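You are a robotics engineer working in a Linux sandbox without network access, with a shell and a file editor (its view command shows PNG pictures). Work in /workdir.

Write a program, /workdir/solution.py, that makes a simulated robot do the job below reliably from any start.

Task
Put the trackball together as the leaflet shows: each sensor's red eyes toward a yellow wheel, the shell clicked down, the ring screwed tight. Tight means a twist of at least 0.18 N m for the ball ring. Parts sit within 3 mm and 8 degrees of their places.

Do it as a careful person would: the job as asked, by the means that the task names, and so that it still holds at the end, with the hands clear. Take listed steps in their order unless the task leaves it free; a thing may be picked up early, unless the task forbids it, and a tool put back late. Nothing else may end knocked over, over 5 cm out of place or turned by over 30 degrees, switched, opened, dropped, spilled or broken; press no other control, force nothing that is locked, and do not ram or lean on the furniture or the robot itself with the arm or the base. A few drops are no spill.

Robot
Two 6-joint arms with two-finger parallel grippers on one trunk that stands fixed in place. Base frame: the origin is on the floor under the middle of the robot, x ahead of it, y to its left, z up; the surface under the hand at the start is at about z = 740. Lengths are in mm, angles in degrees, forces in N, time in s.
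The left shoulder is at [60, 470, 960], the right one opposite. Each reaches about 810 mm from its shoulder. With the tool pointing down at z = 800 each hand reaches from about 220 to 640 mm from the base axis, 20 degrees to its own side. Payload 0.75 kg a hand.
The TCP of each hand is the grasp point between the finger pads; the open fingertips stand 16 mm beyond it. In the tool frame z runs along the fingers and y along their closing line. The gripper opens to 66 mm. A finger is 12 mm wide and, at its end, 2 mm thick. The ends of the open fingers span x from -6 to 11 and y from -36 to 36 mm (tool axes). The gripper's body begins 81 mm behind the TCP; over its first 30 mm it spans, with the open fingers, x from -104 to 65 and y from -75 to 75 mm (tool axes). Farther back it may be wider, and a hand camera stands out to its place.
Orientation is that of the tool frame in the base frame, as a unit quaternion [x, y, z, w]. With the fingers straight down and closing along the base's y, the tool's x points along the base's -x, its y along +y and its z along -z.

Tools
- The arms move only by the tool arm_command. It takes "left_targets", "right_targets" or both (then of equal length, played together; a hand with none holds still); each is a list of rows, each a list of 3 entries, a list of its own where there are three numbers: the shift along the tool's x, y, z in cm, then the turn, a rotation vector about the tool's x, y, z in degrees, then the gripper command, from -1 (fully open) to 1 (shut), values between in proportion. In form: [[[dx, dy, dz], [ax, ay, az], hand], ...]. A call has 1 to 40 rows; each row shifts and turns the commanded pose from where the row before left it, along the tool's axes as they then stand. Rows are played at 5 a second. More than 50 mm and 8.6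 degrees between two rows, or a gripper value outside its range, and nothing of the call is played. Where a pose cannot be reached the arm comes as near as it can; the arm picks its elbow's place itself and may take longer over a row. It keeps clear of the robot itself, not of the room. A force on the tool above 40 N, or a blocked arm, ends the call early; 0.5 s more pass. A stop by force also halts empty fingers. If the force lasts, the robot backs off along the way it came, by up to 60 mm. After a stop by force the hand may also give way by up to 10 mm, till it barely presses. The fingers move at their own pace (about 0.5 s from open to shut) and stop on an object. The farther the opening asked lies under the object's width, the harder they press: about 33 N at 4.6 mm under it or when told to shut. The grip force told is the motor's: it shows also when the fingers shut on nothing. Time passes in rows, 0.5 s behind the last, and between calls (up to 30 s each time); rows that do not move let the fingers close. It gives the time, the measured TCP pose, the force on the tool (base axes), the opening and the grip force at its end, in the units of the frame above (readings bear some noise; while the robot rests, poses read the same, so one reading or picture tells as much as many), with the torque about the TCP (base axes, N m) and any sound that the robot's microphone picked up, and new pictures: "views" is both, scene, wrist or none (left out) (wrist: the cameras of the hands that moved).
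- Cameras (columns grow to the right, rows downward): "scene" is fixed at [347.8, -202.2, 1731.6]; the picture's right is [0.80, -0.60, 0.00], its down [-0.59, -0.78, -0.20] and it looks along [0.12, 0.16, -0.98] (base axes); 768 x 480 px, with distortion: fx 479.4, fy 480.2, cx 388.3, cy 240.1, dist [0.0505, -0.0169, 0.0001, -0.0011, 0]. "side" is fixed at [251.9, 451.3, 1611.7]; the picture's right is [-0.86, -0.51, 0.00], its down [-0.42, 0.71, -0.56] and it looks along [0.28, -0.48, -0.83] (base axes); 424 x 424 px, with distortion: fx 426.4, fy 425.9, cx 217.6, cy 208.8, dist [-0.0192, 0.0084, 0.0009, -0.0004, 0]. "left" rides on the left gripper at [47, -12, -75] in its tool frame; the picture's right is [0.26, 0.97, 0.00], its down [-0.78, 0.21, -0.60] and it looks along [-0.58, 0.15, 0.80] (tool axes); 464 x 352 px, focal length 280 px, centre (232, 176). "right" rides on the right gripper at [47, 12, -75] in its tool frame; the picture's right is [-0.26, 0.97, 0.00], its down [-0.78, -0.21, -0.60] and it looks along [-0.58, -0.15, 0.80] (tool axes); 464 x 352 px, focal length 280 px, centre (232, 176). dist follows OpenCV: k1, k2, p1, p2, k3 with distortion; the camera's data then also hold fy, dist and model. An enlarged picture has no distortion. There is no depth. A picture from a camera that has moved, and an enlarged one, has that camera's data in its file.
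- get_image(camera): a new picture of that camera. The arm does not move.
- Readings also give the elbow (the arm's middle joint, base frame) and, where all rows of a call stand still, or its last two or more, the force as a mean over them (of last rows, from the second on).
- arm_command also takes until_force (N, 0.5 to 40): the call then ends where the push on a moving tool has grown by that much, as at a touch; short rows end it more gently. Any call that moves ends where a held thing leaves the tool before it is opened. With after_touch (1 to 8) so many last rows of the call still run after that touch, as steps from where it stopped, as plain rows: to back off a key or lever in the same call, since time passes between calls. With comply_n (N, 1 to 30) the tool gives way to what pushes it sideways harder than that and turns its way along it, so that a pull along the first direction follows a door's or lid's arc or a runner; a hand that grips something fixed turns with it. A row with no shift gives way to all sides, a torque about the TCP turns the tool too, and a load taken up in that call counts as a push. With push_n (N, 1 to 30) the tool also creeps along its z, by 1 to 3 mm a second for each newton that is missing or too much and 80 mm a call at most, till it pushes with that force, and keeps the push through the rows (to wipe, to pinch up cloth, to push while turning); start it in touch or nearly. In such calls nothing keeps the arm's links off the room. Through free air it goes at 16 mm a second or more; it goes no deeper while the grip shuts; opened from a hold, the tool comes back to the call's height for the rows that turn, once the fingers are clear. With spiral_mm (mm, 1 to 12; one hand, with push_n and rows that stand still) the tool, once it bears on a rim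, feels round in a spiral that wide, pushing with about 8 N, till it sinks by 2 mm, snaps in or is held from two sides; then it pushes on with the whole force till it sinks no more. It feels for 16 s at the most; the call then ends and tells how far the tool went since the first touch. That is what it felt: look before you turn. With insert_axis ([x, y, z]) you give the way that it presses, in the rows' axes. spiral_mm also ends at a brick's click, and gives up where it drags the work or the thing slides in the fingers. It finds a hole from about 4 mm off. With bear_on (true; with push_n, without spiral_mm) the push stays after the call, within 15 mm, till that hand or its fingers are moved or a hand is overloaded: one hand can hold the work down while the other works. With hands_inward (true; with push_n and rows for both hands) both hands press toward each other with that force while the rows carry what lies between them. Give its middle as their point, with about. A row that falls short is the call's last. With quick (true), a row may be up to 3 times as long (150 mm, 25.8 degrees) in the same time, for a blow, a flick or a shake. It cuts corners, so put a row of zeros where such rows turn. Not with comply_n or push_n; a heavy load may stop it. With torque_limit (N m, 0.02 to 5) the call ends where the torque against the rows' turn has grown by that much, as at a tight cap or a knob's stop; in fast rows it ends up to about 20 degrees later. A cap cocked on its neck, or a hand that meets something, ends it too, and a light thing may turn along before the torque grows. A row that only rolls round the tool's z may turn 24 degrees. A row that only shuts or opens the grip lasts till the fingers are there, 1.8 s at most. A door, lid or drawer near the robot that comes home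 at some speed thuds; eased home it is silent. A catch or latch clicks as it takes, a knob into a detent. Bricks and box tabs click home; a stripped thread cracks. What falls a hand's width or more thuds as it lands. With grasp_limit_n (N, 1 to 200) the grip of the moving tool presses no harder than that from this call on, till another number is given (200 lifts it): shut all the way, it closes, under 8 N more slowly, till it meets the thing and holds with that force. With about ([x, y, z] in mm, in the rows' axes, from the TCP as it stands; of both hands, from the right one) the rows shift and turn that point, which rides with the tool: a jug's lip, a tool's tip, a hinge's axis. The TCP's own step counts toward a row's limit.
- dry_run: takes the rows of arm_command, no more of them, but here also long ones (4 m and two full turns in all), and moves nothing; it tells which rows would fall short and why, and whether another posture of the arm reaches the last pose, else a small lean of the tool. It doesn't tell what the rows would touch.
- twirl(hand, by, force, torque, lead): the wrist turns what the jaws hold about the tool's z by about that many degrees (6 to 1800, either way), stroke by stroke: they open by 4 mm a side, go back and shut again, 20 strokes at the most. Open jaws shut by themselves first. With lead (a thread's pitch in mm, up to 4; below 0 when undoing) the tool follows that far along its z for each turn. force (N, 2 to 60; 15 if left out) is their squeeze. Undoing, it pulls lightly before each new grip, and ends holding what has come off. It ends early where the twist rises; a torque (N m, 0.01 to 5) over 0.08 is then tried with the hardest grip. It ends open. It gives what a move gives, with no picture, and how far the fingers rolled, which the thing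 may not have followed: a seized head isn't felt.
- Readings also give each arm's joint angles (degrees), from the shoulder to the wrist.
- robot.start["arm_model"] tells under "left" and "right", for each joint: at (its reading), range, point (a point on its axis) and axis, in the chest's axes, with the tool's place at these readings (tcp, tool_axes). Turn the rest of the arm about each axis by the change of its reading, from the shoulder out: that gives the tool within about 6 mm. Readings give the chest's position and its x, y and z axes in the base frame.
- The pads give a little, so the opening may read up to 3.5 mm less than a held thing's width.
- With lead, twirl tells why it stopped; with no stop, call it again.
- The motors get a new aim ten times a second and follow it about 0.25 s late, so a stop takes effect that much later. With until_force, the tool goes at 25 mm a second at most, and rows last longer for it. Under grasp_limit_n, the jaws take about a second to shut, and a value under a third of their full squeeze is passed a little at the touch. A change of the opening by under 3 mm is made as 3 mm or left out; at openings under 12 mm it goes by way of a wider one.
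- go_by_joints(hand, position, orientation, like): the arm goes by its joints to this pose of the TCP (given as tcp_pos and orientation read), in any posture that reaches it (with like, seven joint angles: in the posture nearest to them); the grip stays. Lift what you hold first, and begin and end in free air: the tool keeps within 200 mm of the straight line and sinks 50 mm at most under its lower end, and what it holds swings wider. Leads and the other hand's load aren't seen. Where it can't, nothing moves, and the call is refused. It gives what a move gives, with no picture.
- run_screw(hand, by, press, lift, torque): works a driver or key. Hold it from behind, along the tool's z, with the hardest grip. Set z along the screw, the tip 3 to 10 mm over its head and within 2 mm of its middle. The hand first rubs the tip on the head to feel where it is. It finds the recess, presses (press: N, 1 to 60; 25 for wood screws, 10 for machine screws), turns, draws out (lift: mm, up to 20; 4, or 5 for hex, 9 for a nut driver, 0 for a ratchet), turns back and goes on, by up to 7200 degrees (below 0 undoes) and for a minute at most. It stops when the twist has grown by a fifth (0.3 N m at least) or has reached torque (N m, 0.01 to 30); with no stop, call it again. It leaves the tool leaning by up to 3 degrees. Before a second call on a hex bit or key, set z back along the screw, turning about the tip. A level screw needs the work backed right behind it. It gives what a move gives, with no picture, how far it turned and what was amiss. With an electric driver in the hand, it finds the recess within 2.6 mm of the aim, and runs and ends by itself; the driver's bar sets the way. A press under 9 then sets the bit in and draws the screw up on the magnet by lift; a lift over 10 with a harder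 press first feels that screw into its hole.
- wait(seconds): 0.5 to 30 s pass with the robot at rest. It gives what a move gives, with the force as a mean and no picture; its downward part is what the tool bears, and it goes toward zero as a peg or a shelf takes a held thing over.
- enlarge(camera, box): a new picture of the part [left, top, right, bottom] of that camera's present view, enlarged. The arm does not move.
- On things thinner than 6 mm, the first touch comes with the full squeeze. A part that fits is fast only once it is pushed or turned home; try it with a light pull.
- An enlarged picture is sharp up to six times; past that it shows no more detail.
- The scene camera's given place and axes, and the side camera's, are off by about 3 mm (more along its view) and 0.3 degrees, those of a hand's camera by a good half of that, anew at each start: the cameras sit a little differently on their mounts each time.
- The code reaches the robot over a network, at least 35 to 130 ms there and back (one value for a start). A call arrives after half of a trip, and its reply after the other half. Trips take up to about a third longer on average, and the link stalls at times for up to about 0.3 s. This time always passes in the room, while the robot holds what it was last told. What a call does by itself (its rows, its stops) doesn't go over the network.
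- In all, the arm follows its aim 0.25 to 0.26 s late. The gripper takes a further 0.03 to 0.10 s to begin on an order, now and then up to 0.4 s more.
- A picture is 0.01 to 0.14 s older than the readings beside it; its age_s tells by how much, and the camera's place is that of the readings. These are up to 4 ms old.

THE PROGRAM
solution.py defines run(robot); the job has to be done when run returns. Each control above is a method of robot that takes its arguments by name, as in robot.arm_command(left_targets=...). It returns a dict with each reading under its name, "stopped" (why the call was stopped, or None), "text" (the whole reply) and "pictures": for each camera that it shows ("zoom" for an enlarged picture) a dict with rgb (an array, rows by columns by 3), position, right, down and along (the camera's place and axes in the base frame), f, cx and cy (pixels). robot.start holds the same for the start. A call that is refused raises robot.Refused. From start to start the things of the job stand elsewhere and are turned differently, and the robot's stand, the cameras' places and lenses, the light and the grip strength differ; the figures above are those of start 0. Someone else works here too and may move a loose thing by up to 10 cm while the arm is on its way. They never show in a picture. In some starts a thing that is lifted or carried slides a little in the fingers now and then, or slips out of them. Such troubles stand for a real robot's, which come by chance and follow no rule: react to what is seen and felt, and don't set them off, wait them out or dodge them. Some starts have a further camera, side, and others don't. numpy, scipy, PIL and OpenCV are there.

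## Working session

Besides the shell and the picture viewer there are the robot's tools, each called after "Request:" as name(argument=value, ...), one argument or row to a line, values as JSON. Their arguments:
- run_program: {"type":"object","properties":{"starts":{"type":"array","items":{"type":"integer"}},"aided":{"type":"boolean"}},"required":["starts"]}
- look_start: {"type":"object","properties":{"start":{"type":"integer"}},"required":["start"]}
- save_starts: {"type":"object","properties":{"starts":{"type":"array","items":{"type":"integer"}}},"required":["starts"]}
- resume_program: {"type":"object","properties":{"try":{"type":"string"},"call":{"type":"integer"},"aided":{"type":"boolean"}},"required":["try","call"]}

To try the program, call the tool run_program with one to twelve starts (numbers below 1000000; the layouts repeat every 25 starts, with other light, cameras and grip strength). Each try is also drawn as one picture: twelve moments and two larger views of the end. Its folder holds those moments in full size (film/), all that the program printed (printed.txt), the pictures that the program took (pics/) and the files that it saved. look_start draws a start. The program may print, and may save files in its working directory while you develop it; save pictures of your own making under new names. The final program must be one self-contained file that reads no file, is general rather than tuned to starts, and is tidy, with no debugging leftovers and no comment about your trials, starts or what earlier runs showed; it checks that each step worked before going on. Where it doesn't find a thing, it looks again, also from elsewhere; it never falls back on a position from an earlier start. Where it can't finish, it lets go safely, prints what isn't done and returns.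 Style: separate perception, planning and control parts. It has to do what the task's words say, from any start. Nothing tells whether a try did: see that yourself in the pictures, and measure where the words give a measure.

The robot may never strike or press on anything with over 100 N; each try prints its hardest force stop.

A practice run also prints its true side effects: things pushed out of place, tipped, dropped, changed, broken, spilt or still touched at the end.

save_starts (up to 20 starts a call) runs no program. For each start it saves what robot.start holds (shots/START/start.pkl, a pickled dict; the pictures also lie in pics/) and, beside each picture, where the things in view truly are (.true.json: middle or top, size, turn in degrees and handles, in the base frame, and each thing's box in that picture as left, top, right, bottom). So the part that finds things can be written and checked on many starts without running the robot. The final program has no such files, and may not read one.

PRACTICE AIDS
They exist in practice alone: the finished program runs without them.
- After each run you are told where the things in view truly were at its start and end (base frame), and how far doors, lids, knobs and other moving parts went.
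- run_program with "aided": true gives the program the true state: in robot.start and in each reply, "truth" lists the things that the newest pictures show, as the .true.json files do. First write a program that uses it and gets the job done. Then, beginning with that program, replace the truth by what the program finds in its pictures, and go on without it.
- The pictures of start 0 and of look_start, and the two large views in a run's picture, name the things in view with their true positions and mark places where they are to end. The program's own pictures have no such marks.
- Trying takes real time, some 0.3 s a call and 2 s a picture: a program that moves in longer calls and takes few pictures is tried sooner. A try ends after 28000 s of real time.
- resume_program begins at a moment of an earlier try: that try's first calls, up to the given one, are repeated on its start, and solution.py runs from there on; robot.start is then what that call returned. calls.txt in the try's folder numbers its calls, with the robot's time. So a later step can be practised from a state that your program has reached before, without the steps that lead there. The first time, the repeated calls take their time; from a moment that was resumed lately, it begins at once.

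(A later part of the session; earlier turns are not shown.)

```bash
cd /workdir && cat src/34_survey.py src/35_detect.py src/36_handcam.py src/38_bench.py src/40_chain.py src/45_room.py
```

```text
# ----------------------------------------------------------------------------- perception: the table from above

TABLE_XS, TABLE_YS = (176, 720), (-520, 540)


def table_views(robot, camera="scene", detail=1.4):
    """Enlarged pictures that cover the table with about so many pixels to the millimetre."""
    whole = View(robot.start["pictures"][camera])
    pixels = whole.project(grid(TABLE_XS, TABLE_YS, TABLE, 20.0))
    pixels = pixels[whole.inside(pixels)]
    size = whole.size * min(1.0, whole.scale((450, 0, TABLE)) / detail)
    views = []
    for top in covering(pixels[:, 1], size[1], whole.size[1]):
        band = pixels[(pixels[:, 1] >= top) & (pixels[:, 1] <= top + size[1])]
        for left in covering(band[:, 0], size[0], whole.size[0]):
            box = np.r_[left, top, left + size[0], top + size[1]].round().astype(int).tolist()
            views.append(View(robot.enlarge(camera=camera, box=box)["pictures"]["zoom"]))
    return views


def covering(values, length, limit):
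    """Where the fewest overlapping stretches of that length begin that cover the values."""
    low, high = values.min(), max(values.max() - length, values.min())
    return np.clip(np.linspace(low, high, int(np.ceil((high - low) / (0.95 * length))) + 1), 0, limit - length)


class Map:
    """The table from straight above, a pixel to the millimetre; tones are log colours relative to the bare table."""

    HEIGHT = TABLE + 12

    def __init__(self, views):
        self.views = views
        xs, ys = np.meshgrid(np.arange(*TABLE_XS), np.arange(*TABLE_YS), indexing="ij")
        points = np.stack([xs, ys, np.full(xs.shape, self.HEIGHT)], -1)
        log, depth = np.zeros(points.shape, np.float32), np.zeros(xs.shape)
        for view in views:
            pixels = view.project(points)
            inside = np.minimum(pixels + 1, view.size - pixels).min(-1)
            tile = np.log(sample(view.rgb, pixels).astype(np.float32) + DARK_LEVEL)
            shared = (inside > 1) & (depth > 1)
            if shared.sum() > 200:
                tile += np.median(log[shared] - tile[shared], 0)
            log[inside > depth] = tile[inside > depth]
            depth = np.maximum(depth, inside)
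        self.seen = depth > 0
        self.tones = (log - self.bare_table(log)) * self.seen[..., None]
        self.cues = colour_cues(self.tones)

    def cue(self, name, height, blur):
        """A cue where it belongs if it lies at that height over the table."""
        x, y, z = self.views[0].frame[:3, 3] - (TABLE_XS[0], TABLE_YS[0], 0)
        scale = (z - TABLE - height) / (z - self.HEIGHT)
        warp = np.array([[scale, 0, y * (1 - scale)], [0, scale, x * (1 - scale)]])
        return cv2.GaussianBlur(cv2.warpAffine(self.cues[name], warp, self.seen.shape[::-1]), (0, 0), blur)

    def view_of(self, point):
        return max(self.views, key=lambda view: np.minimum(view.project(point), view.size - view.project(point)).min())

    def erase(self, thing, values):
        """Set cues to these values where a thing has been found."""
        eye, corners = self.views[0].frame[:3, 3], apply(thing.frame, thing.shape.corners)
        points = eye + (corners - eye) * (eye[2] - self.HEIGHT) / np.maximum(eye[2] - corners[:, 2:], 20)
        outline = cv2.convexHull((points[:, 1::-1] - (TABLE_YS[0], TABLE_XS[0])).round().astype(np.int32))
        for name, value in values.items():
            cv2.fillConvexPoly(self.cues[name], outline, value)
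            cv2.polylines(self.cues[name], [outline], True, value, 15 if thing.shape is LEAFLET else 4)

    def bare_table(self, log):
        """The table's log colour, filled in smoothly under the things on it."""
        small, seen = log[::8, ::8], self.seen[::8, ::8]
        table = np.median(small[seen], 0) * np.ones_like(small)
        for blur, band in ((20, 0.3), (12, 0.2), (7, 0.14), (5, 0.1), (4, 0.1)):
            miss = small - table
            tint = np.linalg.norm(miss - miss.mean(-1, keepdims=True), axis=-1)
            weight = (seen * np.exp(-(miss.mean(-1) / band) ** 2 - (tint / 0.035) ** 2))[..., None].astype(np.float32)
            table = table + cv2.GaussianBlur(weight * miss, (0, 0), blur) / (cv2.GaussianBlur(weight, (0, 0), blur)[..., None] + 0.03)
        return cv2.resize(table, log.shape[1::-1])
# ----------------------------------------------------------------------------- perception: finding the things

def ramp(values, zero, one):
    return np.clip((values - zero) / (one - zero), 0, 1)


def colour_cues(tones):
    """For each kind of surface, how much every pixel of a map looks like it."""
    light, warm = tones.mean(-1), tones[..., 0] - tones[..., 2]
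    green = tones[..., 1] - (tones[..., 0] + tones[..., 2]) / 2
    plain = ramp(np.abs(warm), 0.26, 0.14) * ramp(np.abs(green), 0.15, 0.08)
    blue = ramp(warm, -0.3, -0.42) * ramp(green, 0.015, -0.015) * ramp(light, -0.05, -0.2)
    return {"dark": ramp(light, -0.55, -0.8) * plain,
            "grey": ramp(light, -0.06, -0.22) * plain,
            "dim": ramp(light, -0.06, -0.22),
            "white": ramp(light, 0.0, 0.1) * plain,
            "cream": ramp(light, 0.08, 0.2) * plain,
            "sky": ramp(warm, -0.14, -0.26) * (1 - blue),
            "blue": blue,
            "red": ramp(warm, 0.3, 0.7) * ramp(green, -0.15, -0.35),
            "yellow": cv2.dilate(ramp(warm, 0.2, 0.55) * ramp(green, -0.05, 0.05), np.ones((3, 3))),
            "green": cv2.dilate(ramp(green, 0.08, 0.22) * ramp(warm, 0.2, 0.0), np.ones((3, 3)))}


def border(half_x, half_y, count=5):
    along = np.linspace(-0.9, 0.9, count)
    return np.r_[spots(along * half_x, (-half_y, half_y)), spots((-half_x, half_x), along * half_y)]


def holder_marks(half_width):
    return [("sky", 8, border(half_width - 7, 76, 7)), ("sky", 8, border(40, 40, 3)), ("-sky", 10, border(half_width + 8, 96, 7))]


HOLDERS = (ROLLER_HOLDER, SHELL_HOLDER)
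FACING_THE_ROBOT = (*HOLDERS, LEAFLET)

# What a thing shows from above: a cue (with "-", its absence), its height over the table, and where it shows.
MARKS = {
    BASE: [("grey", 9, border(49, 62)), ("grey", 8, spots((-35, 35), (-30, 5, 50))), ("-grey", 8, border(62, 75)),
           ("green", 10, spots((-37, -14, 14, 37), (-50,))), ("white", 20, np.array([(-26, 8), (-5, -14), (11, 34.6)]))],
    SHELL: [("cream", 36, border(49, 62)), ("cream", 36, circle(30, 8) + (0, NECK)), ("-cream", 36, border(66, 79)),
            ("-cream", 39, spots((-35, -15, 15, 35), (-49,))), ("-cream", 40, circle(12, 6) + (0, NECK))],
    BALL: [("red", 30, circle(14, 8)), ("red", 30, circle(6, 3)), ("-red", 30, circle(25, 8))],
    RING: [("blue", 19, circle(21.5, 12)), ("-blue", 19, circle(8, 4)), ("-blue", 15, circle(34, 8))],
    ENCODER: [("dark", 15, spots((-4, 2, 8, 14), (-2, 2))), ("yellow", 17, spots((-21,), (-6, 0, 6))),
              ("-dark", 15, spots((-2, 5, 12), (-11, 11)))],
    IDLER: [("white", 12, spots((-7, 0, 7), (-2, 2))), ("-white", 12, spots((-7, 0, 7), (-8, 8))),
            ("dim", 12, spots((-14,), (-1.5, 1.5))), ("dim", 12, spots((14,), (-1.5, 1.5))), ("-sky", 12, spots((-14, 14), (0,)))],
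    SENSOR: [("green", 24, spots((0,), (-9, -3, 3, 9))), ("-green", 24, circle(22, 8))],
    ROLLER_HOLDER: holder_marks(85),
    SHELL_HOLDER: holder_marks(110),
    LEAFLET: [("cream", 12, spots(np.arange(-200, 201, 20), (7,))), ("-cream", 0, spots(np.arange(-200, 201, 20), (-9,))),
              ("-cream", 12, spots((-222, 222), (7,)))],
}


def candidates(chart, shape, count):
    """The places where the map looks most like the shape's marks: (score, x, y, yaw), the best first."""
    size = np.abs(shape.corners[:, :2]).max()
    step, pad = (1, 40) if size < 27 else (3, 240)
    layers = [np.pad(chart.cue(name.strip("-"), height, 0.5 * step + 0.3), pad) for name, height, _ in MARKS[shape]]
    rows, columns = chart.seen.shape
    best, best_yaw = 0.0, 0.0
    for yaw in np.arange(*((-135, -45) if shape in FACING_THE_ROBOT else (-180, 180)), np.clip(250 // size, 2, 10)):
        score = 1.0
        for layer, (name, _, points) in zip(layers, MARKS[shape]):
            offsets = np.round(points @ turn(Z * yaw)[:2, :2].T).astype(int) + pad
            share = sum(layer[i:i + rows:step, j:j + columns:step] for i, j in offsets) / len(offsets)
            score = score * (1 - share if name[0] == "-" else share)
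        best, best_yaw = np.maximum(best, score), np.where(score > best, yaw, best_yaw)
    peaks = np.argwhere((best == ndimage.maximum_filter(best, int(max(size, 20) / step))) & (best > 0.01))
    found = []
    for i, j in sorted(peaks.tolist(), key=lambda peak: -best[tuple(peak)]):
        x, y = TABLE_XS[0] + i * step, TABLE_YS[0] + j * step
        if len(found) < count and all(np.hypot(x - other[1], y - other[2]) > 10 for other in found):
            found.append((best[i, j], x, y, best_yaw[i, j]))
    return found


# The kinds of things in the order in which they are sought: name, how many at most, least score, origin over the support.
KINDS = {SHELL: ("shell", 1, 0.45, 0), BASE: ("base", 1, 0.15, 0), LEAFLET: ("leaflet", 1, 0.3, 0),
         ROLLER_HOLDER: ("roller holder", 1, 0.5, 0), SHELL_HOLDER: ("shell holder", 1, 0.25, 0),
         BALL: ("ball", 1, 0.4, 19), RING: ("ring", 1, 0.5, 0), ENCODER: ("encoder roller", 2, 0.55, 8),
         SENSOR: ("sensor", 2, 0.5, 12), IDLER: ("idler roller", 3, 0.2, 6)}


def support(things, x, y):
    """The height of the table or holder under a point."""
    on_holder = any(t.shape in HOLDERS and t.shape.clearance(apply(inv(t.frame), [(x, y, t.place[2] + 5)]))[0] < 0 for t in things)
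    return TABLE + 10 * on_holder


def things_on(chart):
    """All things that a map shows, each fitted to the picture that shows it best."""
    things = []
    for shape, (name, count, least, rise) in KINDS.items():
        for score, x, y, yaw in candidates(chart, shape, count):
            if score < least:
                break
            view = chart.view_of((x, y, TABLE))
            height = support(things, x, y) if shape not in (*HOLDERS, BASE, LEAFLET, SHELL) else TABLE + 8 * (shape is SHELL)
            frame = flat(x, y, height + rise, yaw)
            if shape not in (LEAFLET, SENSOR):
                others = [t.body for t in things if t.shape is SHELL and shape in HOLDERS]
                frame = matches(view, shape, [frame], others, 9, (40, 40, 0.1, 0.1, 0.1, 20))[0].frame
            things.append(Thing(shape, frame))
            things[-1].score = score  #dev
            chart.erase(things[-1], {"sky": 0.0} if shape in HOLDERS else dict.fromkeys(chart.cues, 0.0) | {"sky": 0.6})
    return things


def is_new(thing, known):
    return all(other.shape is not thing.shape or gap(other.frame, thing.frame)[0] > 20 for other in known)
# ----------------------------------------------------------------------------- perception: the hand's camera

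def hand_view(arm, points=None, margin=0.0):
    """A picture from the hand; with points, enlarged to hold them and a margin in mm around them."""
    frame = arm.hand @ arm.mount
    if points is None:
        return View(arm.robot.get_image(camera=arm.side)["pictures"][arm.side], frame)
    whole = View(arm.robot.start["pictures"][arm.side], frame)
    pixels, pad = whole.project(points), margin * whole.scale(np.mean(points, 0))
    low, high = np.clip([pixels.min(0) - pad, pixels.max(0) + pad], 0, whole.size)
    half = np.clip(((high - low) / whole.size).max(), 1 / 6, 1) * whole.size / 2
    middle = np.clip((low + high) / 2, half, whole.size - half)
    box = np.r_[middle - half, middle + half].round().astype(int).tolist()
    return View(arm.robot.enlarge(camera=arm.side, box=box)["pictures"]["zoom"], frame)


def view_of(arm, thing, margin):
    return hand_view(arm, apply(thing.frame, thing.shape.corners), margin)


def own_fingers(arm):
    return [(fingers(arm.opening), arm.hand)]


def calibrate_mount(arm):
    """Find how the camera sits by the look of the fingers at two openings; returns whether that worked."""
    seen, slack = [], (6, 6, 6, 0.35, 0.35, 0.35)
    for opening in (16.0, 50.0):
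        arm.grip(opening)
        seen.append((View(hand_view(arm).picture, arm.mount), fingers(arm.opening)))
    guesses = [matches(view, shape, [np.eye(4)], (), 5.0, slack)[0].frame for view, shape in seen]
    best = max((fit_shapes(seen, guess, (), (6, 4, 3), slack, 700) for guess in guesses), key=lambda fit: fit.score)
    log('mount', arm.side, '%.2f' % best.score, rel(np.eye(4), best.frame))  #dev
    if best.score > 0.55:
        arm.mount = inv(best.frame) @ arm.mount
    return best.score > 0.55


def turned(spins, pitches=(0,)):
    return [pose(rotation=turn(Z * spin) @ turn(Y * pitch)) for spin in spins for pitch in pitches]


# The ways in which a thing may lie when only its level pose is known.
LIES = {ENCODER: turned((-6, 6), (-12, 6, 22)), IDLER: turned((-12, 0, 12), (-22, 0, 22)), SENSOR: turned((-8, 8, 172, 188)),
        SHELL: turned((-4, 4)), BASE: turned((-4, 4)), BALL: [], RING: turned(range(0, 360, 60), (17,))}
ROUND_ABOUT = {ENCODER: X, IDLER: X, RING: Z}
LEAST_LIKENESS = 0.25


def level(frame):
    return flat(*frame[:3, 3], heading(frame[:3, 0]))


def steadied(shape, frame, before):
    """The frame without any turn that the shape's roundness hides."""
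    if shape not in ROUND_ABOUT:
        return frame
    axis = ROUND_ABOUT[shape]
    return pose(frame[:3, 3], turn_between(before[:3, :3] @ axis, frame[:3, :3] @ axis) @ before[:3, :3])


def rough_guesses(thing):
    return [thing.frame] + [level(thing.frame) @ lie for lie in LIES[thing.shape]]


def locate(view, shape, guesses, others, radius, swing=False, least_score=0.5):
    """Where a view shows the shape, at most about radius mm from one of the guesses; None if it doesn't."""
    slack = (0.6 * radius,) * 3 + (0.01 if shape is BALL else 3 + 0.4 * radius,) * 3
    fits = matches(view, shape, guesses, others, radius, slack, swing)
    if shape is SENSOR:
        fits.append(fit_shapes([(view, shape)], fits[0].frame @ turned([180])[0], others, (5, 3, 3), slack))
    likenesses = [likeness(view, shape, fit.frame, others) for fit in fits]
    fit, alike = max(zip(fits, likenesses), key=lambda pair: pair[0].score + 0.5 * pair[1])
    note(view, shape, guesses, others, fit, radius, swing, 's%.2f l%.2f /%d' % (fit.score, alike, len(fits)))  #dev
    if fit.score < least_score or fit.count < 25 or alike < LEAST_LIKENESS:
        return None
    return steadied(shape, fit.frame, guesses[0])
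# ----------------------------------------------------------------------------- perception: what is known of the bench

class Seat:
    def __init__(self, shape, frame):
        self.shape, self.frame, self.filled = shape, frame, False

    def holds(self, frame):
        """Whether a part with this pose in the base's frame sits in the seat."""
        miss = inv(self.frame) @ frame
        if self.shape is RING:
            return np.linalg.norm(miss[:2, 3]) < 1.6 and -RING_TRAVEL - 1.5 < miss[2, 3] < 1.3 and angle(miss[:3, 2], Z) < 4
        askew = 0.0 if self.shape is BALL else angle(miss[:3, 0] * (np.sign(miss[0, 0]) if self.shape is IDLER else 1), X)
        return np.linalg.norm(miss[:3, 3]) < 2.7 and askew < 6 and (self.shape is not SENSOR or angle(miss[:3, 2], Z) < 6)


class Bench:
    """The base with its seats in the leaflet's order, and the other things on the table."""

    def __init__(self):
        self.base, self.things, self.inspected, self.tight = None, [], False, False
        self.inner = [Seat(ENCODER, frame) for frame in ENCODER_SEATS] + [Seat(IDLER, IDLER_SEAT)]
        self.inner += [Seat(SENSOR, frame) for frame in SENSOR_SEATS]
        self.shell, self.ball, self.ring = Seat(SHELL, SHELL_SEAT), Seat(BALL, BALL_SEAT), Seat(RING, RING_SEAT)
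        self.seats = self.inner + [self.shell, self.ball, self.ring]

    @property
    def empty(self):
        return [seat for seat in self.seats if not seat.filled]

    @property
    def neck(self):
        return apply(self.base.frame, (0, NECK, 0))

    def part_in(self, seat):
        return Thing(seat.shape, self.base.frame @ seat.frame)

    def loose(self, shape):
        return [thing for thing in self.things if thing.shape is shape]

    def bodies(self, *without):
        """All that stands on the table, less the given things and the parts in the given seats."""
        things = [thing for thing in (*self.things, self.base) if thing not in without]
        return [thing.body for thing in things + [self.part_in(s) for s in self.seats if s.filled and s not in without]]

    def is_seated(self, seat, frame):
        return seat.holds(inv(self.base.frame) @ frame)

    def account_for(self, seat, frame):
        """Note a part that is seen at this pose as being in the seat, or else as loose."""
        seat.filled = self.is_seated(seat, frame)
        if not seat.filled:
            self.things.append(Thing(seat.shape, frame))

    def covers_base(self, thing):
        return self.base is not None and np.linalg.norm((thing.place - self.base.place)[:2]) < 70

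    def wanted(self, found, held):
        """The kinds of things of which a survey has found fewer than the job still needs."""
        needed = [seat.shape for seat in self.empty] + [SHELL if self.shell.filled else BASE]
        at_hand = [thing.shape for thing in (*found, *held)]
        at_hand += [BASE for thing in found if thing.shape is SHELL and self.covers_base(thing)]
        return {shape for shape in needed if at_hand.count(shape) < needed.count(shape)}

    def renew(self, found):
        """Take over what a survey has found."""
        mark = next((thing for thing in found if thing.shape is (SHELL if self.shell.filled else BASE)), None)
        if mark is not None:
            self.base = Thing(BASE, flat(*mark.place[:2], TABLE, heading(mark.frame[:3, 0])))
        self.things = [thing for thing in found if thing is not mark]
# ----------------------------------------------------------------------------- planning: the arm's kinematics

JOINTS = [0, 1, 3, 4, 5, 6]
WRIST_REACH = 592.0


class Chain:
    """Kinematics of one arm up to the point between its fingertips, with joint angles in degrees."""

    def __init__(self, model, chest):
        self.rest = np.array(model["at"], float)[JOINTS]
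        self.limits = np.array(model["range"], float)[JOINTS]
        self.points = apply(chest, np.array(model["point"], float)[JOINTS])
        self.axes = unit(np.array(model["axis"], float)[JOINTS]) @ chest[:3, :3].T
        self.tool = chest @ pose(model["tcp"], Rotation.from_matrix(np.array(model["tool_axes"]).T).as_matrix()) @ TIP

    def links(self, joints):
        """The tool's pose, and each joint's point and axis."""
        rotation, shift, points, axes = np.eye(3), np.zeros(3), [], []
        for point, axis, change in zip(self.points, self.axes, joints - self.rest):
            points.append(rotation @ point + shift)
            axes.append(rotation @ axis)
            rotation = rotation @ turn(axis * change)
            shift = points[-1] - rotation @ point
        return pose(shift, rotation) @ self.tool, np.array(points), np.array(axes)

    def forward(self, joints):
        return self.links(joints)[0]

    def jacobian(self, joints):
        """The tool's pose, and its shift (mm) and turn (degrees) per degree of each joint."""
        tool, points, axes = self.links(joints)
        return tool, np.r_[np.radians(np.cross(axes, tool[:3, 3] - points)).T, axes.T]

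    def inverse(self, target, joints):
        """Joint angles near the given ones that reach the target, or None."""
        joints = np.array(joints, float)
        for _ in range(25):
            tool, jacobian = self.jacobian(joints)
            error = np.r_[target[:3, 3] - tool[:3, 3], turn_of(target[:3, :3] @ tool[:3, :3].T)]
            if np.abs(error).max() < 0.002:
                return joints
            step = np.linalg.solve(jacobian.T @ jacobian + 1e-5 * np.eye(6), jacobian.T @ error)
            joints += step / max(1.0, np.abs(step).max() / 25)
        return None

    def wrist(self, target):
        """Where the wrist is, from the shoulder, with the hand at the target."""
        return apply(target, apply(inv(self.tool), self.points[4])) - self.points[1]

    def stretch(self, target):
        """A cost of coming near the end of the arm's reach."""
        length = np.linalg.norm(self.wrist(target))
        return max(0.0, length - (WRIST_REACH - 22)) if length < WRIST_REACH else np.inf

    def works_at(self, *targets):
        """Whether the arm reaches all targets without its last joint coming near a limit or unwinding."""
        postures = [self.reach(target) for target in targets]
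        if any(joints is None for joints in postures):
            return False
        rolls = np.array(postures)[:, 5]
        return np.abs(rolls).max() < 164 and np.ptp(rolls) < 90

    def reach(self, target):
        """Joint angles, elbow up and well within the limits, that reach the target, or None."""
        wrist = self.wrist(target)
        if np.linalg.norm(wrist) > WRIST_REACH:
            return None
        seed = np.array([-heading(wrist), 35.0, 75.0, 0.0, 60.0, 0.0])
        rest = self.forward(seed)[:3, :3].T @ target[:3, :3]
        seed[5] = np.sign(self.axes[5] @ self.tool[:3, 2]) * heading(rest[:2, 0] + [rest[1, 1], -rest[0, 1]])
        joints = self.inverse(target, seed)
        if joints is None:
            return None
        joints[5] = wrap(joints[5])
        roomy = (joints > self.limits[:, 0] + 7).all() and (joints < self.limits[:, 1] - 7).all()
        return joints if roomy and joints[4] > 12 and abs(joints[3]) < 85 else None

    def leaning(self, target):
        """The target, leaned away from the shoulder no more than it takes to reach it, or None."""
        across = unit(np.cross(target[:3, 3] - self.points[1], Z))
        for lean in range(0, 61, 3):
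            hand = pose(target[:3, 3], turn(across * lean) @ target[:3, :3])
            if self.reach(hand) is not None:
                return hand
        return None
# ----------------------------------------------------------------------------- planning: room for the hand

def finger_points():
    """Points over one finger whose gripping face lies at y = 0."""
    rings = []
    for height in np.r_[0:24:2.0, 24:81:7.0]:
        xs, ys = (-5 - 0.37 * height, 5 + 0.2 * height), (0.09 * height, 2 + 0.445 * height)
        ring = grid(xs, ys, -height, 2.5 if height < 24 else 8.0)
        rings.append(ring[np.isin(ring[:, 0], xs) | np.isin(ring[:, 1], ys)])
    return np.concatenate(rings)


FINGER_POINTS = finger_points()
BODY_POINTS = np.concatenate([grid((-107, 63), (-75, 75), z, 15.0) for z in (-99, -129)] + [grid((25, 85), (-45, 45), -82, 15.0)])


def room(hand, opening, bodies, reach=25.0):
    """How far the fingers, and how far the gripper's body, keep from the table, the robot's deck and the bodies."""
    side, bodies = FINGER_POINTS + Y * opening / 2, [*bodies, (DECK, np.eye(4))]
    return [distance(apply(hand, points), bodies, reach) for points in (np.r_[side, side * [1, -1, 1]], BODY_POINTS)]


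def distance(points, bodies, reach=25.0):
    least = min(reach, points[:, 2].min() - TABLE)
    for shape, frame in bodies:
        local = apply(inv(frame), points)
        local = local[((local > shape.corners.min(0) - least) & (local < shape.corners.max(0) + least)).all(1)]
        if len(local):
            least = min(least, shape.clearance(local).min())
        if least < 0:
            break
    return least
```

```bash
cd /workdir && cat src/50_grips.py src/52_lanes.py src/60_arm.py
```

```text
# ----------------------------------------------------------------------------- planning: grips

class Handling:
    """How a kind of thing is gripped and seated. Grips and turns are lists of (cost, pose in the thing's frame).

    Turns leave the thing as good as it was; twists are turns that it makes by itself as the fingers close.
    The fingertips are clear of it at clear mm over their grip. It is let go drop mm over its seat, after being
    lined up entry mm higher.
    """

    def __init__(self, width, openings, grips, turns=None, twists=None, clear=12.0, entry=10.5, drop=0.0):
        self.width, self.openings, self.grips = width, openings, sorted(grips, key=cost_of)
        self.turns = turns or [(0.0, np.eye(4))]
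        self.twists = twists or self.turns
        self.clear, self.entry, self.drop = clear, entry, drop

    def holds(self, opening):
        return self.width - 4.0 < opening < self.width + 1.2


def cost_of(option):
    return option[0]


def either_way(*sizes):
    return [0] + [side * size for size in sizes for side in SIDES]


def grips_at(point, depth, spins, pitches, cost=0.0, frame=np.eye(4)):
    """Grips from above with the fingertips so deep beyond a point, pitched about their closing line."""
    return [(cost + 0.7 * abs(pitch), frame @ pose(point, turn(Z * spin) @ turn(Y * pitch) @ DOWN) @ pose(Z * depth))
            for spin in spins for pitch in pitches]


def roller_grips(middle, shifts):
    return [grip for shift, depth in itertools.product(shifts, (4.0, 2.5))
            for grip in grips_at((middle + shift, 0, 0), depth, (0, 180), either_way(12, 24), abs(shift) + 7 * (4 - depth))]


def endwise(length):
    grips = [grip for shift in either_way(2.5) for grip in grips_at((0, shift, 0), 2.5, (90, 270), (0,), 2 * abs(shift))]
    return Handling(length, (length + 13, length + 8), grips, rolls(either_way(12, 24, 36)))


def rolls(angles, spins=(0,)):
    return [(0.6 * abs(roll), pose(rotation=turn(Z * spin) @ turn(X * roll))) for roll in angles for spin in spins]


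def free(frames):
    return [(0.0, frame) for frame in frames]


def handles(width, places, spins, depths):
    """Parts of the base, each given by a seat and a place along it, by which the base can be dragged."""
    grips = [grip for (seat, x), depth in itertools.product(places, depths)
             for grip in grips_at((x, 0, -depth), 0.0, spins, either_way(10, 18, 24, 30, 36), 3 * (depths[0] - depth), seat)]
    return Handling(width, (width + 13, width + 9), grips)


HANDLINGS = {
    ENCODER: Handling(12.0, (24, 20, 17), roller_grips(4.75, either_way(5)), rolls(either_way(10, 20, 30, 40))),
    IDLER: Handling(12.0, (24, 20, 17), roller_grips(0, (0,)), rolls(either_way(10, 20, 30, 40), (0, 180))),
    SENSOR: Handling(24.0, (36, 32), grips_at((0, 0, 5), 4.0, (0, 180), either_way(8, 16, 24, 32)),
                     twists=rolls(either_way(5, 10)), clear=13.0, entry=11.5),
    SHELL: Handling(45.4, (58, 54), grips_at((0, NECK, 28.1), 0.0, range(0, 360, 30), (0,))
                    + grips_at((0, NECK, 28.8), 0.0, range(0, 360, 30), either_way(8, 15)[1:]), clear=7.0, entry=8.0),
    BALL: Handling(38.1, (54, 47), grips_at((0, 0, 0), 4.0, (0,), (0,)), free(turned(range(0, 360, 30), either_way(12, 24, 36))),
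                   clear=14.0, entry=8.5, drop=14.5),
    RING: Handling(53.2, (66, 61), grips_at((0, 0, 3), 0.0, (0,), either_way(12, 24)), free(turned(range(0, 360, 20))),
                   clear=10.0, entry=6.0),
}
HANDLES = [handles(12.7, [(IDLER_SEAT, -16.3), (IDLER_SEAT, 16.3)] + [(seat, 24.8) for seat in ENCODER_SEATS], (0, 180), (6, 3)),
           handles(7.65, [(IDLER_SEAT, -16.3), (IDLER_SEAT, 16.3)] + [(seat, 24.8) for seat in ENCODER_SEATS], (90, 270), (6, 3)),
           handles(40.2, [(IDLER_SEAT, 0.0)], (90, 270), (6, 3)),
           handles(30.2, [(seat, -0.5) for seat in SENSOR_SEATS], (0, 180), (8.5,))]
BY_THE_WHEEL = Handling(20.0, (32, 27), grips_at((-21.2, 0, 0), 4.0, (0, 180), either_way(12, 24)), rolls(either_way(10, 20, 30)), clear=16.0)
MAKESHIFTS = {ENCODER: [endwise(52.0), BY_THE_WHEEL], IDLER: [endwise(35.0)]}
RESTS_ON_THE_TABLE = (ENCODER, IDLER, SHELL, RING)
DETOUR = 70.0

Stance = collections.namedtuple("Stance", "cost hand opening")
Pick = collections.namedtuple("Pick", "cost arm thing handling grip offset opening progress")


def above(hand, height):
    """The hand drawn back upward in the plane of its fingers."""
    return shifted(hand, unit(Z - hand[2, 1] * hand[:3, 1]) * height)


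def best_stance(arm, options, handling, bodies, limit=np.inf):
    """The cheapest of the (cost, hand) options that is in reach and leaves room for the fingers, or None."""
    best = None
    strained = [(cost + 0.3 * angle(hand[:3, 2], -Z) + arm.chain.stretch(hand), hand) for cost, hand in options]
    for cost, hand in sorted(strained, key=cost_of):
        if cost >= limit:
            break
        if not arm.chain.works_at(hand, above(hand, 35)) or room(above(hand, 1.5), handling.width, bodies)[0] < -0.5:
            continue
        for rank, opening in enumerate(handling.openings):
            tips, body = np.min([room(above(hand, height), opening, bodies) for height in (1.5, 10)], 0)
            total = cost + 6 * rank + 4 * max(0, 3.5 - tips) ** 2 + max(0, 20 - body)
            if tips > -0.8 and body > 5 and total < limit:
                best, limit = Stance(total, hand, opening), total
    return best


def plan_seating(arm, goal, grip, bodies, limit=np.inf, keenness=0.0):
    """How to stand the hand to let go of a part, held in this grip, at its goal; keenness is against turning the hand."""
    handling, now = HANDLINGS[goal.shape], arm.hand
    hands = [(2 * cost, shifted(goal.frame, Z * handling.drop) @ spin @ grip) for cost, spin in handling.turns]
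    return best_stance(arm, [(cost + keenness * gap(now, hand)[1], hand) for cost, hand in hands], handling, bodies, limit)


def plan_pick(arm, thing, handling, bodies, onward, dislike):
    """The cheapest way to take a thing, or None.

    onward(grip, limit) gives the cost of going on with a grip and how far, from 0 to 1, that gets the thing;
    dislike(hand) gives a further cost of the hand's pose.
    """
    best, limit = None, np.inf
    for cost, grip in handling.grips:
        hands = [(extra, thing.frame @ twist @ grip) for extra, twist in handling.twists]
        stance = best_stance(arm, [(extra + dislike(hand), hand) for extra, hand in hands], handling, bodies, limit - cost)
        if stance is not None:
            further, progress = onward(grip, limit - cost - stance.cost)
            if cost + stance.cost + further < limit:
                limit = cost + stance.cost + further
                best = Pick(limit, arm, thing, handling, grip, inv(thing.frame) @ stance.hand, stance.opening, progress)
    return best


def plan_fetch(arm, part, bench, seat, dislike):
    """How to take a part for a seat, if need be by way of a free spot on the table; with no seat, only for that spot."""
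    bodies = bench.bodies(part)
    detour = DETOUR if part.shape in RESTS_ON_THE_TABLE else np.inf

    def onward(grip, limit):
        stance = seat and plan_seating(arm, bench.part_in(seat), grip, bodies, min(limit, detour))
        return (stance.cost, 1) if stance else (detour, 0)

    picks = [plan_pick(arm, part, HANDLINGS[part.shape], bodies, onward, dislike)]
    if not (picks[0] and picks[0].cost < detour):
        picks += [plan_pick(arm, part, makeshift, bodies, lambda grip, limit: (detour + 10, 0), dislike)
                  for makeshift in MAKESHIFTS.get(part.shape, ())]
    return cheapest(picks)


def plan_glimpse(arm, thing):
    """A grip that heeds no other thing, from over which the thing can be looked at."""
    return plan_pick(arm, thing, HANDLINGS[thing.shape], [], lambda grip, limit: (0.0, 0), lambda hand: 0.0)


def cheapest(plans):
    return min(filter(None, plans), key=cost_of, default=None)


def plan_screw_grip(arm, bench, height):
    """The hand, turned as it is now, with its last joint's axis on the neck's and the fingertips at that height."""
    axes = inv(bench.base.frame)[:3, :3] @ arm.hand[:3, :3]
    return bench.base.frame @ pose((0, NECK, height), turn_between(axes[:, 2], -Z) @ axes) @ pose(X * TIP[0, 3])
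# ----------------------------------------------------------------------------- planning: ways and spots on the table

WORK_SPOT = np.array([295.0, 35.0, TABLE])
BASE_RIM = np.r_[grid((-55, 55), (-67, -67), 0, 6.0), grid((-55, 55), (67, 67), 0, 6.0),
                 grid((-55, -55), (-67, 67), 0, 6.0), grid((55, 55), (-67, 67), 0, 6.0)]


class Floor:
    """How far each point of the table lies from the nearest body and from the table's near edge."""

    def __init__(self, bodies):
        bare = np.ones((np.ptp(TABLE_XS), np.ptp(TABLE_YS)), np.uint8)
        bare[0] = 0
        for shape, frame in bodies:
            cv2.fillConvexPoly(bare, cv2.convexHull(self.cells(apply(frame, shape.corners))[:, ::-1].copy()), 0)
        self.distance = cv2.distanceTransform(bare, cv2.DIST_L2, 5)

    @staticmethod
    def cells(points):
        return (points[..., :2] - (TABLE_XS[0], TABLE_YS[0])).round().astype(np.int32)

    def clearance(self, points):
        cells = np.clip(self.cells(points), 0, np.array(self.distance.shape) - 1)
        return self.distance[cells[..., 0], cells[..., 1]]


def plan_lane(bench):
    """Shifts, 20 mm or so apart, that slide the base past the other things to where both arms reach all of it."""
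    floor, rim = Floor([thing.body for thing in bench.things]), apply(bench.base.frame, BASE_RIM)
    lanes = []
    for aside in grid((-10, 10), (-20, 20), 0, 15.0):
        goal = (WORK_SPOT + aside - bench.neck) * [1, 1, 0]
        count = int(np.linalg.norm(goal) / 20) + 2
        shares = np.arange(1, count + 1) / count
        for corner, swerve in itertools.product((0.15, 0.35, 0.6), either_way(10, 20, 35, 50, 70)):
            lane = np.outer(shares, goal) + np.outer(np.interp(shares, (0, corner, 1), (0, swerve, 0)), unit(np.cross(Z, goal)))
            clearance = floor.clearance(rim + lane[:, None]).min(1)
            lanes.append((np.linalg.norm(aside) + 0.5 * abs(swerve) / np.sqrt(corner) + (np.maximum(16 - clearance, 0) ** 2).sum(), lane))
    return min(lanes, key=cost_of)[1]


def in_the_way(bench, lane):
    """The rollers that the base would run into along a lane."""
    rim = apply(bench.base.frame, BASE_RIM)
    rollers = bench.loose(ENCODER) + bench.loose(IDLER)
    floors = [Floor([roller.body]) for roller in rollers]
    return [roller for roller, floor in zip(rollers, floors)
            if floor.clearance(rim + lane[:, None]).min() < min(3.0, floor.clearance(rim).min() - 1)]


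def plan_drag(arm, bench, lane, dislike):
    """How to take hold of the base so that the arm can follow all of the lane, or else a good part of it."""
    def onward(grip, limit):
        start = bench.base.frame @ grip
        for progress in (1.0, 0.6, 0.35):
            middle, end = (shifted(start, lane[int(share * progress * (len(lane) - 1))]) for share in (0.5, 1))
            if arm.chain.works_at(start, middle, end, above(end, 35)) and room(end, 26, [])[1] > 10:
                return 50 * (1 - progress), progress
        return np.inf, 0

    return cheapest(plan_pick(arm, bench.base, handle, bench.bodies(), onward, dislike) for handle in HANDLES)


def plan_laying_down(arm, bench):
    """How to stand the hand so that its load lies on a free spot of the table, or None."""
    shape, hold = arm.load.body
    size = np.linalg.norm(shape.corners[:, :2], axis=1).max()
    places = grid((220, 440), (arm.sign * 170, arm.sign * 400), TABLE - shape.corners[:, 2].min(), 10.0)
    cramp = np.maximum(size + 30 - Floor(bench.bodies()).clearance(places), 0)
    place = places[np.argmin(10 * cramp + np.linalg.norm(places[:, :2] - (300, arm.sign * 240), axis=1))]
    options = [(0.0, flat(*place, yaw) @ inv(hold)) for yaw in range(0, 360, 30)]
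    options = [(cost, shifted(hand, 2 * Z)) for cost, hand in options]
    return best_stance(arm, options, arm.handling, bench.bodies())
# ----------------------------------------------------------------------------- control: one arm

SLACK = np.array([0.31, 0.66, 0.42, 0.07, 0.08, 0.23])
AIM_SCATTER = np.array([0.11, 0.16, 0.23, 0.13, 0.22, 0.19])
STIFFNESS = np.radians([45.0, 150.0, 170.0, 10.0, 37.0, 10.0]) * 1000
ZERO_SPREAD = np.array([0.7, 0.7, 1.0, 1.5, 2.0, 2.0])
ZERO_DRIFT = np.array([0.1, 0.15, 0.15, 0.3, 0.3, 0.3])
FULL_OPENING = 66.0
TRANSIT = TABLE + 105
NO_FORCE = np.zeros(3)


class Setback(Exception):
    """A step did not go as planned; the job looks again and retries."""


class Arm:
    """Moves the point between the fingertips, making up for the joints' friction, sag and zero errors."""

    def __init__(self, robot, side):
        start = robot.start
        self.robot, self.side, self.sign = robot, side, 1 if side == "left" else -1
        chest = pose(start["chest position"], Rotation.from_matrix(np.array(start["chest axes"]).T).as_matrix())
        self.chain = Chain(start["arm_model"][side], chest)
        self.home = pose((120, 230 * self.sign, 950), DOWN)
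        self.zero_error, self.zero_spread = np.zeros(6), np.diag(ZERO_SPREAD ** 2)
        self.sag = np.array([0.0, 0.32, -0.55, 0.0, -0.08, 0.0])
        self.sag_spread = np.square([0.03, 0.15, 0.15, 0.04, 0.05, 0.05])
        self.sounds = ""
        self.take(start)
        self.aim, self.learnt_at, self.asked = self.hand, self.joints, FULL_OPENING
        lens = apply(inv(self.hand), start["pictures"][side]["position"])
        self.mount = pose(lens, turn(Z * -15 * self.sign) @ turn(Y * -36.65) @ turn(Z * 90))
        self.calibrated = self.oriented = False
        self.load = self.handling = None

    def take(self, reply):
        def read(name):
            return np.array(reply[f"{self.side}_{name}"], float)

        reading = pose(read("tcp_pos"), Rotation.from_quat(read("orientation")).as_matrix()) @ TIP
        rough = read("joint angles")[JOINTS]
        exact = self.chain.inverse(reading, rough)
        self.joints = rough if exact is None else exact
        self.opening, self.twist = float(read("gripper_width")), -read("wrist_torque") @ reading[:3, 2]
        self.sounds += "".join(line for line in reply["text"].splitlines() if line.startswith("heard"))
        self.force, CLOCK[0] = read("ft_force"), reply["time_s"]  #dev
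        if "heard" in reply["text"]: log('   SOUND', [l for l in reply['text'].splitlines() if 'heard' in l][:2])  #dev

    def call(self, control, **arguments):
        try:
            reply = control(**arguments)
        except self.robot.Refused as refusal:
            raise Setback(f"a move of the {self.side} arm was refused: {refusal}") from refusal
        self.take(reply)
        if reply["stopped"]:
            self.aim = self.chain.forward(self.joints)
            raise Setback(f"the {self.side} arm was {reply['stopped']}")

    @property
    def hand(self):
        return self.chain.forward(self.joints + self.zero_error)

    @property
    def carried(self):
        """The load where it is now."""
        return Thing(self.load.shape, self.hand @ self.load.frame)

    def learn_errors(self, seen, known, doubt):
        """Revise the joints' zero errors by a thing seen at one pose and known, within doubt, to be at another.

        Returns the seen pose as the revised hand has it.
        """
        held = inv(self.hand) @ seen
        drift = ZERO_DRIFT * min(1.0, 0.15 + np.abs(self.joints - self.learnt_at).max() / 40)
        self.zero_spread += np.diag(drift ** 2)
        _, points, axes = self.chain.links(self.joints + self.zero_error)
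        effect = np.r_[np.radians(np.cross(axes, seen[:3, 3] - points)).T, axes.T]
        miss = np.r_[known[:3, 3] - seen[:3, 3], turn_of(known[:3, :3] @ seen[:3, :3].T)]
        gain = self.zero_spread @ effect.T @ np.linalg.inv(effect @ self.zero_spread @ effect.T + np.diag(np.square(doubt)))
        self.zero_error = self.zero_error + gain @ miss
        self.zero_spread -= gain @ effect @ self.zero_spread
        self.learnt_at = self.joints
        return self.hand @ held

    def doubt_errors(self):
        self.zero_spread, self.oriented = np.diag(ZERO_SPREAD ** 2), False

    def send(self, steps):
        """Play (shift, turn) steps of the TCP, rounded as the robot rounds them, and keep track of the aim."""
        grip = float(np.clip(1 - 2 * self.asked / FULL_OPENING, -1, 1))
        for first in range(0, len(steps), 40):
            rows = []
            for shift, spin in steps[first:first + 40]:
                self.aim = stepped(self.aim, shift, spin)
                rows.append([(shift / 10).round(2).tolist(), spin.tolist(), grip])
            self.call(self.robot.arm_command, **{f"{self.side}_targets": rows})

    def play(self, aims):
        here, steps = self.aim, []
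        for aim in aims:
            distance, twist = gap(here @ inv(TIP), aim @ inv(TIP))
            for left in range(int(max(distance / 45, twist / 8.3)) + 1, 0, -1):
                change = TIP @ inv(here) @ blend(here, aim, 1 / left) @ inv(TIP)
                steps.append((change[:3, 3].round(1), turn_of(change[:3, :3]).round(1)))
                here = stepped(here, *steps[-1])
        self.send(steps)

    def aim_for(self, readings, way=0.0, force=NO_FORCE):
        """The aim that holds the joints at these readings while they go that way and the hand exerts that force."""
        tool, jacobian = self.chain.jacobian(readings)
        lever = np.linalg.norm((apply(tool, -110 * Z) - self.chain.points[1])[:2])
        lead = way * SLACK + jacobian[:3].T @ force * np.degrees(1) / STIFFNESS
        return self.chain.forward(readings + self.sag + lead - 0.00315 * lever * np.eye(6)[1])

    def follow(self, *legs, force=NO_FORCE):
        """Run through legs of true joint angles; returns how far each joint ends short, and whether it moved."""
        here, aims = self.joints, []
        for leg in legs:
            readings = np.array(leg) - self.zero_error
            ways = np.clip(np.diff(np.r_[[here], readings], axis=0) * len(leg) / 0.06, -1, 1)
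            aims += [self.aim_for(joints, way, force) for joints, way in zip([here, *readings], [ways[0], *ways])]
            self.sag_spread += (AIM_SCATTER / 3) ** 2 * min(1.0, 0.1 + np.abs(readings[-1] - here).max() / 40)
            here = readings[-1]
        self.play(aims + aims[-1:])
        return here - self.joints, np.abs(ways[-1]) > 0.9

    def follow_freely(self, *legs):
        """Follow legs through free air, and learn the joints' sag from where they end."""
        short, moved = self.follow(*legs)
        gain = moved * self.sag_spread / (self.sag_spread + AIM_SCATTER ** 2)
        self.sag += gain * np.clip(short, -1.0, 1.0)
        self.sag_spread *= 1 - gain

    def line(self, start, end, step):
        """True joint angles along a straight line, easing in and out."""
        distance, twist = gap(start, end)
        leg = [self.joints + self.zero_error]
        for share in eased(int(max(distance / step, twist / 4)) + 1, 0.5):
            leg.append(self.chain.inverse(blend(start, end, share), leg[-1]))
            if leg[-1] is None:
                raise Setback(f"the {self.side} arm cannot reach")
        return leg[1:]

    def glide(self, target, step=6.0):
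        self.follow_freely(self.line(self.hand, target, step))

    def reachable(self, target):
        hand = self.chain.leaning(target)
        if hand is None:
            raise Setback(f"the {self.side} arm cannot reach")
        return hand

    def raised(self, hand):
        return self.reachable(shifted(hand, Z * max(0.0, TRANSIT - hand[2, 3])))

    def rise(self):
        if self.hand[2, 3] < TRANSIT - 8:
            self.glide(self.raised(self.hand), 9.0)

    def swing(self, target):
        """Go by the joints, at a height between those of both ends."""
        start, end = self.joints + self.zero_error, self.chain.reach(target)
        distance, twist = gap(self.hand, target)
        leg = []
        for share in eased(int(max(distance / 26, twist / 4.7, *np.abs(end - start) / (4, 4, 4, 4, 4, 5))) + 2, 0.7):
            joints = start + (end - start) * share
            hand = self.chain.forward(joints)
            hand[2, 3] = self.hand[2, 3] + (target[2, 3] - self.hand[2, 3]) * share
            levelled = self.chain.inverse(hand, joints)
            leg.append(joints if levelled is None else levelled)
        self.follow_freely(leg)

    def travel(self, target):
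        """Go to a pose in free air; unless it is near, go up, across and down."""
        target = self.reachable(target)
        far = np.linalg.norm((target - self.hand)[:2, 3]) > 35
        if far or np.abs(self.chain.reach(target) - self.joints).max() > 40:
            self.rise()
            self.swing(self.raised(target))
        if gap(self.hand, target)[0] > 4 or not far:
            self.glide(target, 8.0)

    def park(self):
        if gap(self.hand, self.home)[0] > 40:
            self.rise()
            self.swing(self.home)

    def go_home(self):
        """Park by the robot's own joint move, which also makes the aim known."""
        if self.hand[2, 3] < TRANSIT + 55:
            self.park()
        joints = self.chain.reach(self.home)
        aim = self.aim_for(joints - self.zero_error)
        tcp = aim @ inv(TIP)
        self.call(self.robot.go_by_joints, hand=self.side, position=tcp[:3, 3].tolist(), like=np.insert(joints, 2, 0.0).tolist(),
                  orientation=Rotation.from_matrix(tcp[:3, :3]).as_quat().tolist())
        self.aim = aim

    def settle(self, target, within):
        """Come down onto the target, again and again until the hand is that near to it sideways."""
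        for attempt in range(12):
            over = shifted(target, 2 * Z)
            if self.hand[2, 3] > over[2, 3]:
                self.follow_freely(self.line(self.hand, target, 3.0))
            else:
                self.follow_freely(self.line(self.hand, over, 3.0), self.line(over, target, 3.0))
            miss = np.abs(self.hand[:3, 3] - target[:3, 3])
            if max(*miss[:2], miss[2] - 1.0) < within * (1 + max(0, attempt - 4) / 4):
                log('   settled', attempt + 1, rel(target, self.hand))  #dev
                return
        raise Setback(f"the {self.side} hand does not come to rest at its place")

    def nudge(self, shift):
        """Shift the aim slowly without turning it, which the arm does most truly."""
        count = int(np.ceil(np.linalg.norm(shift) / 0.9))
        self.play([shifted(self.aim, shift * (k + 1) / count) for k in range(count)])

    def sink(self, target, way=-Z):
        """Go that way until the hand is level with the target or held up; returns how far it is short."""
        lag = 0.0
        while True:
            short = (target - self.hand)[:3, 3] @ way
            if short < 0.6 or lag > 5.5:
                return short
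            step = np.clip(short, 1.0, 4.0)
            self.nudge(way * step)
            lag += step - (short - (target - self.hand)[:3, 3] @ way)
            log('      sink', rel(target, self.hand), 'lag %.1f' % lag, self.force)  #dev

    def lean(self, hand, force, rows=3):
        """Aim so far beyond the given pose that the soft joints press with this force there."""
        readings = self.chain.inverse(hand, self.joints + self.zero_error) - self.zero_error
        way = np.clip(self.chain.jacobian(readings)[1][:3].T @ force * np.degrees(10) / STIFFNESS, -1, 1)
        aim = self.aim_for(readings, way, force)
        self.play([blend(self.aim, aim, min(1.0, (k + 1) / rows)) for k in range(rows + 1)])

    def relax(self):
        self.lean(self.hand, NO_FORCE, 2)

    def haul(self, path, friction):
        """Drag what the fingers hold through these poses, making up for its friction and for what the hand lags."""
        lag = np.zeros(3)
        for target in path:
            way = unit((target - self.hand)[:3, 3] * [1, 1, 0])
            self.follow(self.line(self.hand, target, 5.0), force=friction * way + lag)
            lag += 0.08 * (target - self.hand)[:3, 3] * [1, 1, 0]
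            log('      haul', (target - self.hand)[:3, 3], lag, self.force, self.opening)  #dev
            if np.linalg.norm(lag) > 8:
                raise Setback("the base does not slide")
        self.relax()

    def roll(self, degrees, pace):
        """Turn the last joint alone, by at most pace degrees a row."""
        count = max(1, int(np.ceil(abs(degrees) / pace)))
        self.send([(np.zeros(3), Z * round(degrees / count, 1))] * count)

    def grip(self, opening):
        self.asked = opening
        self.play([self.aim] * 3)

    def let_go(self, opening):
        self.relax()
        self.load = None
        self.grip(opening)


def stepped(aim, shift, spin):
    return aim @ inv(TIP) @ pose(shift, turn(spin)) @ TIP


def eased(count, ease):
    """Shares of a way, from just after 0 to 1, closer together at both ends."""
    shares = (np.arange(count) + 1) / count
    return shares - ease * np.sin(2 * np.pi * shares) / (2 * np.pi)
```

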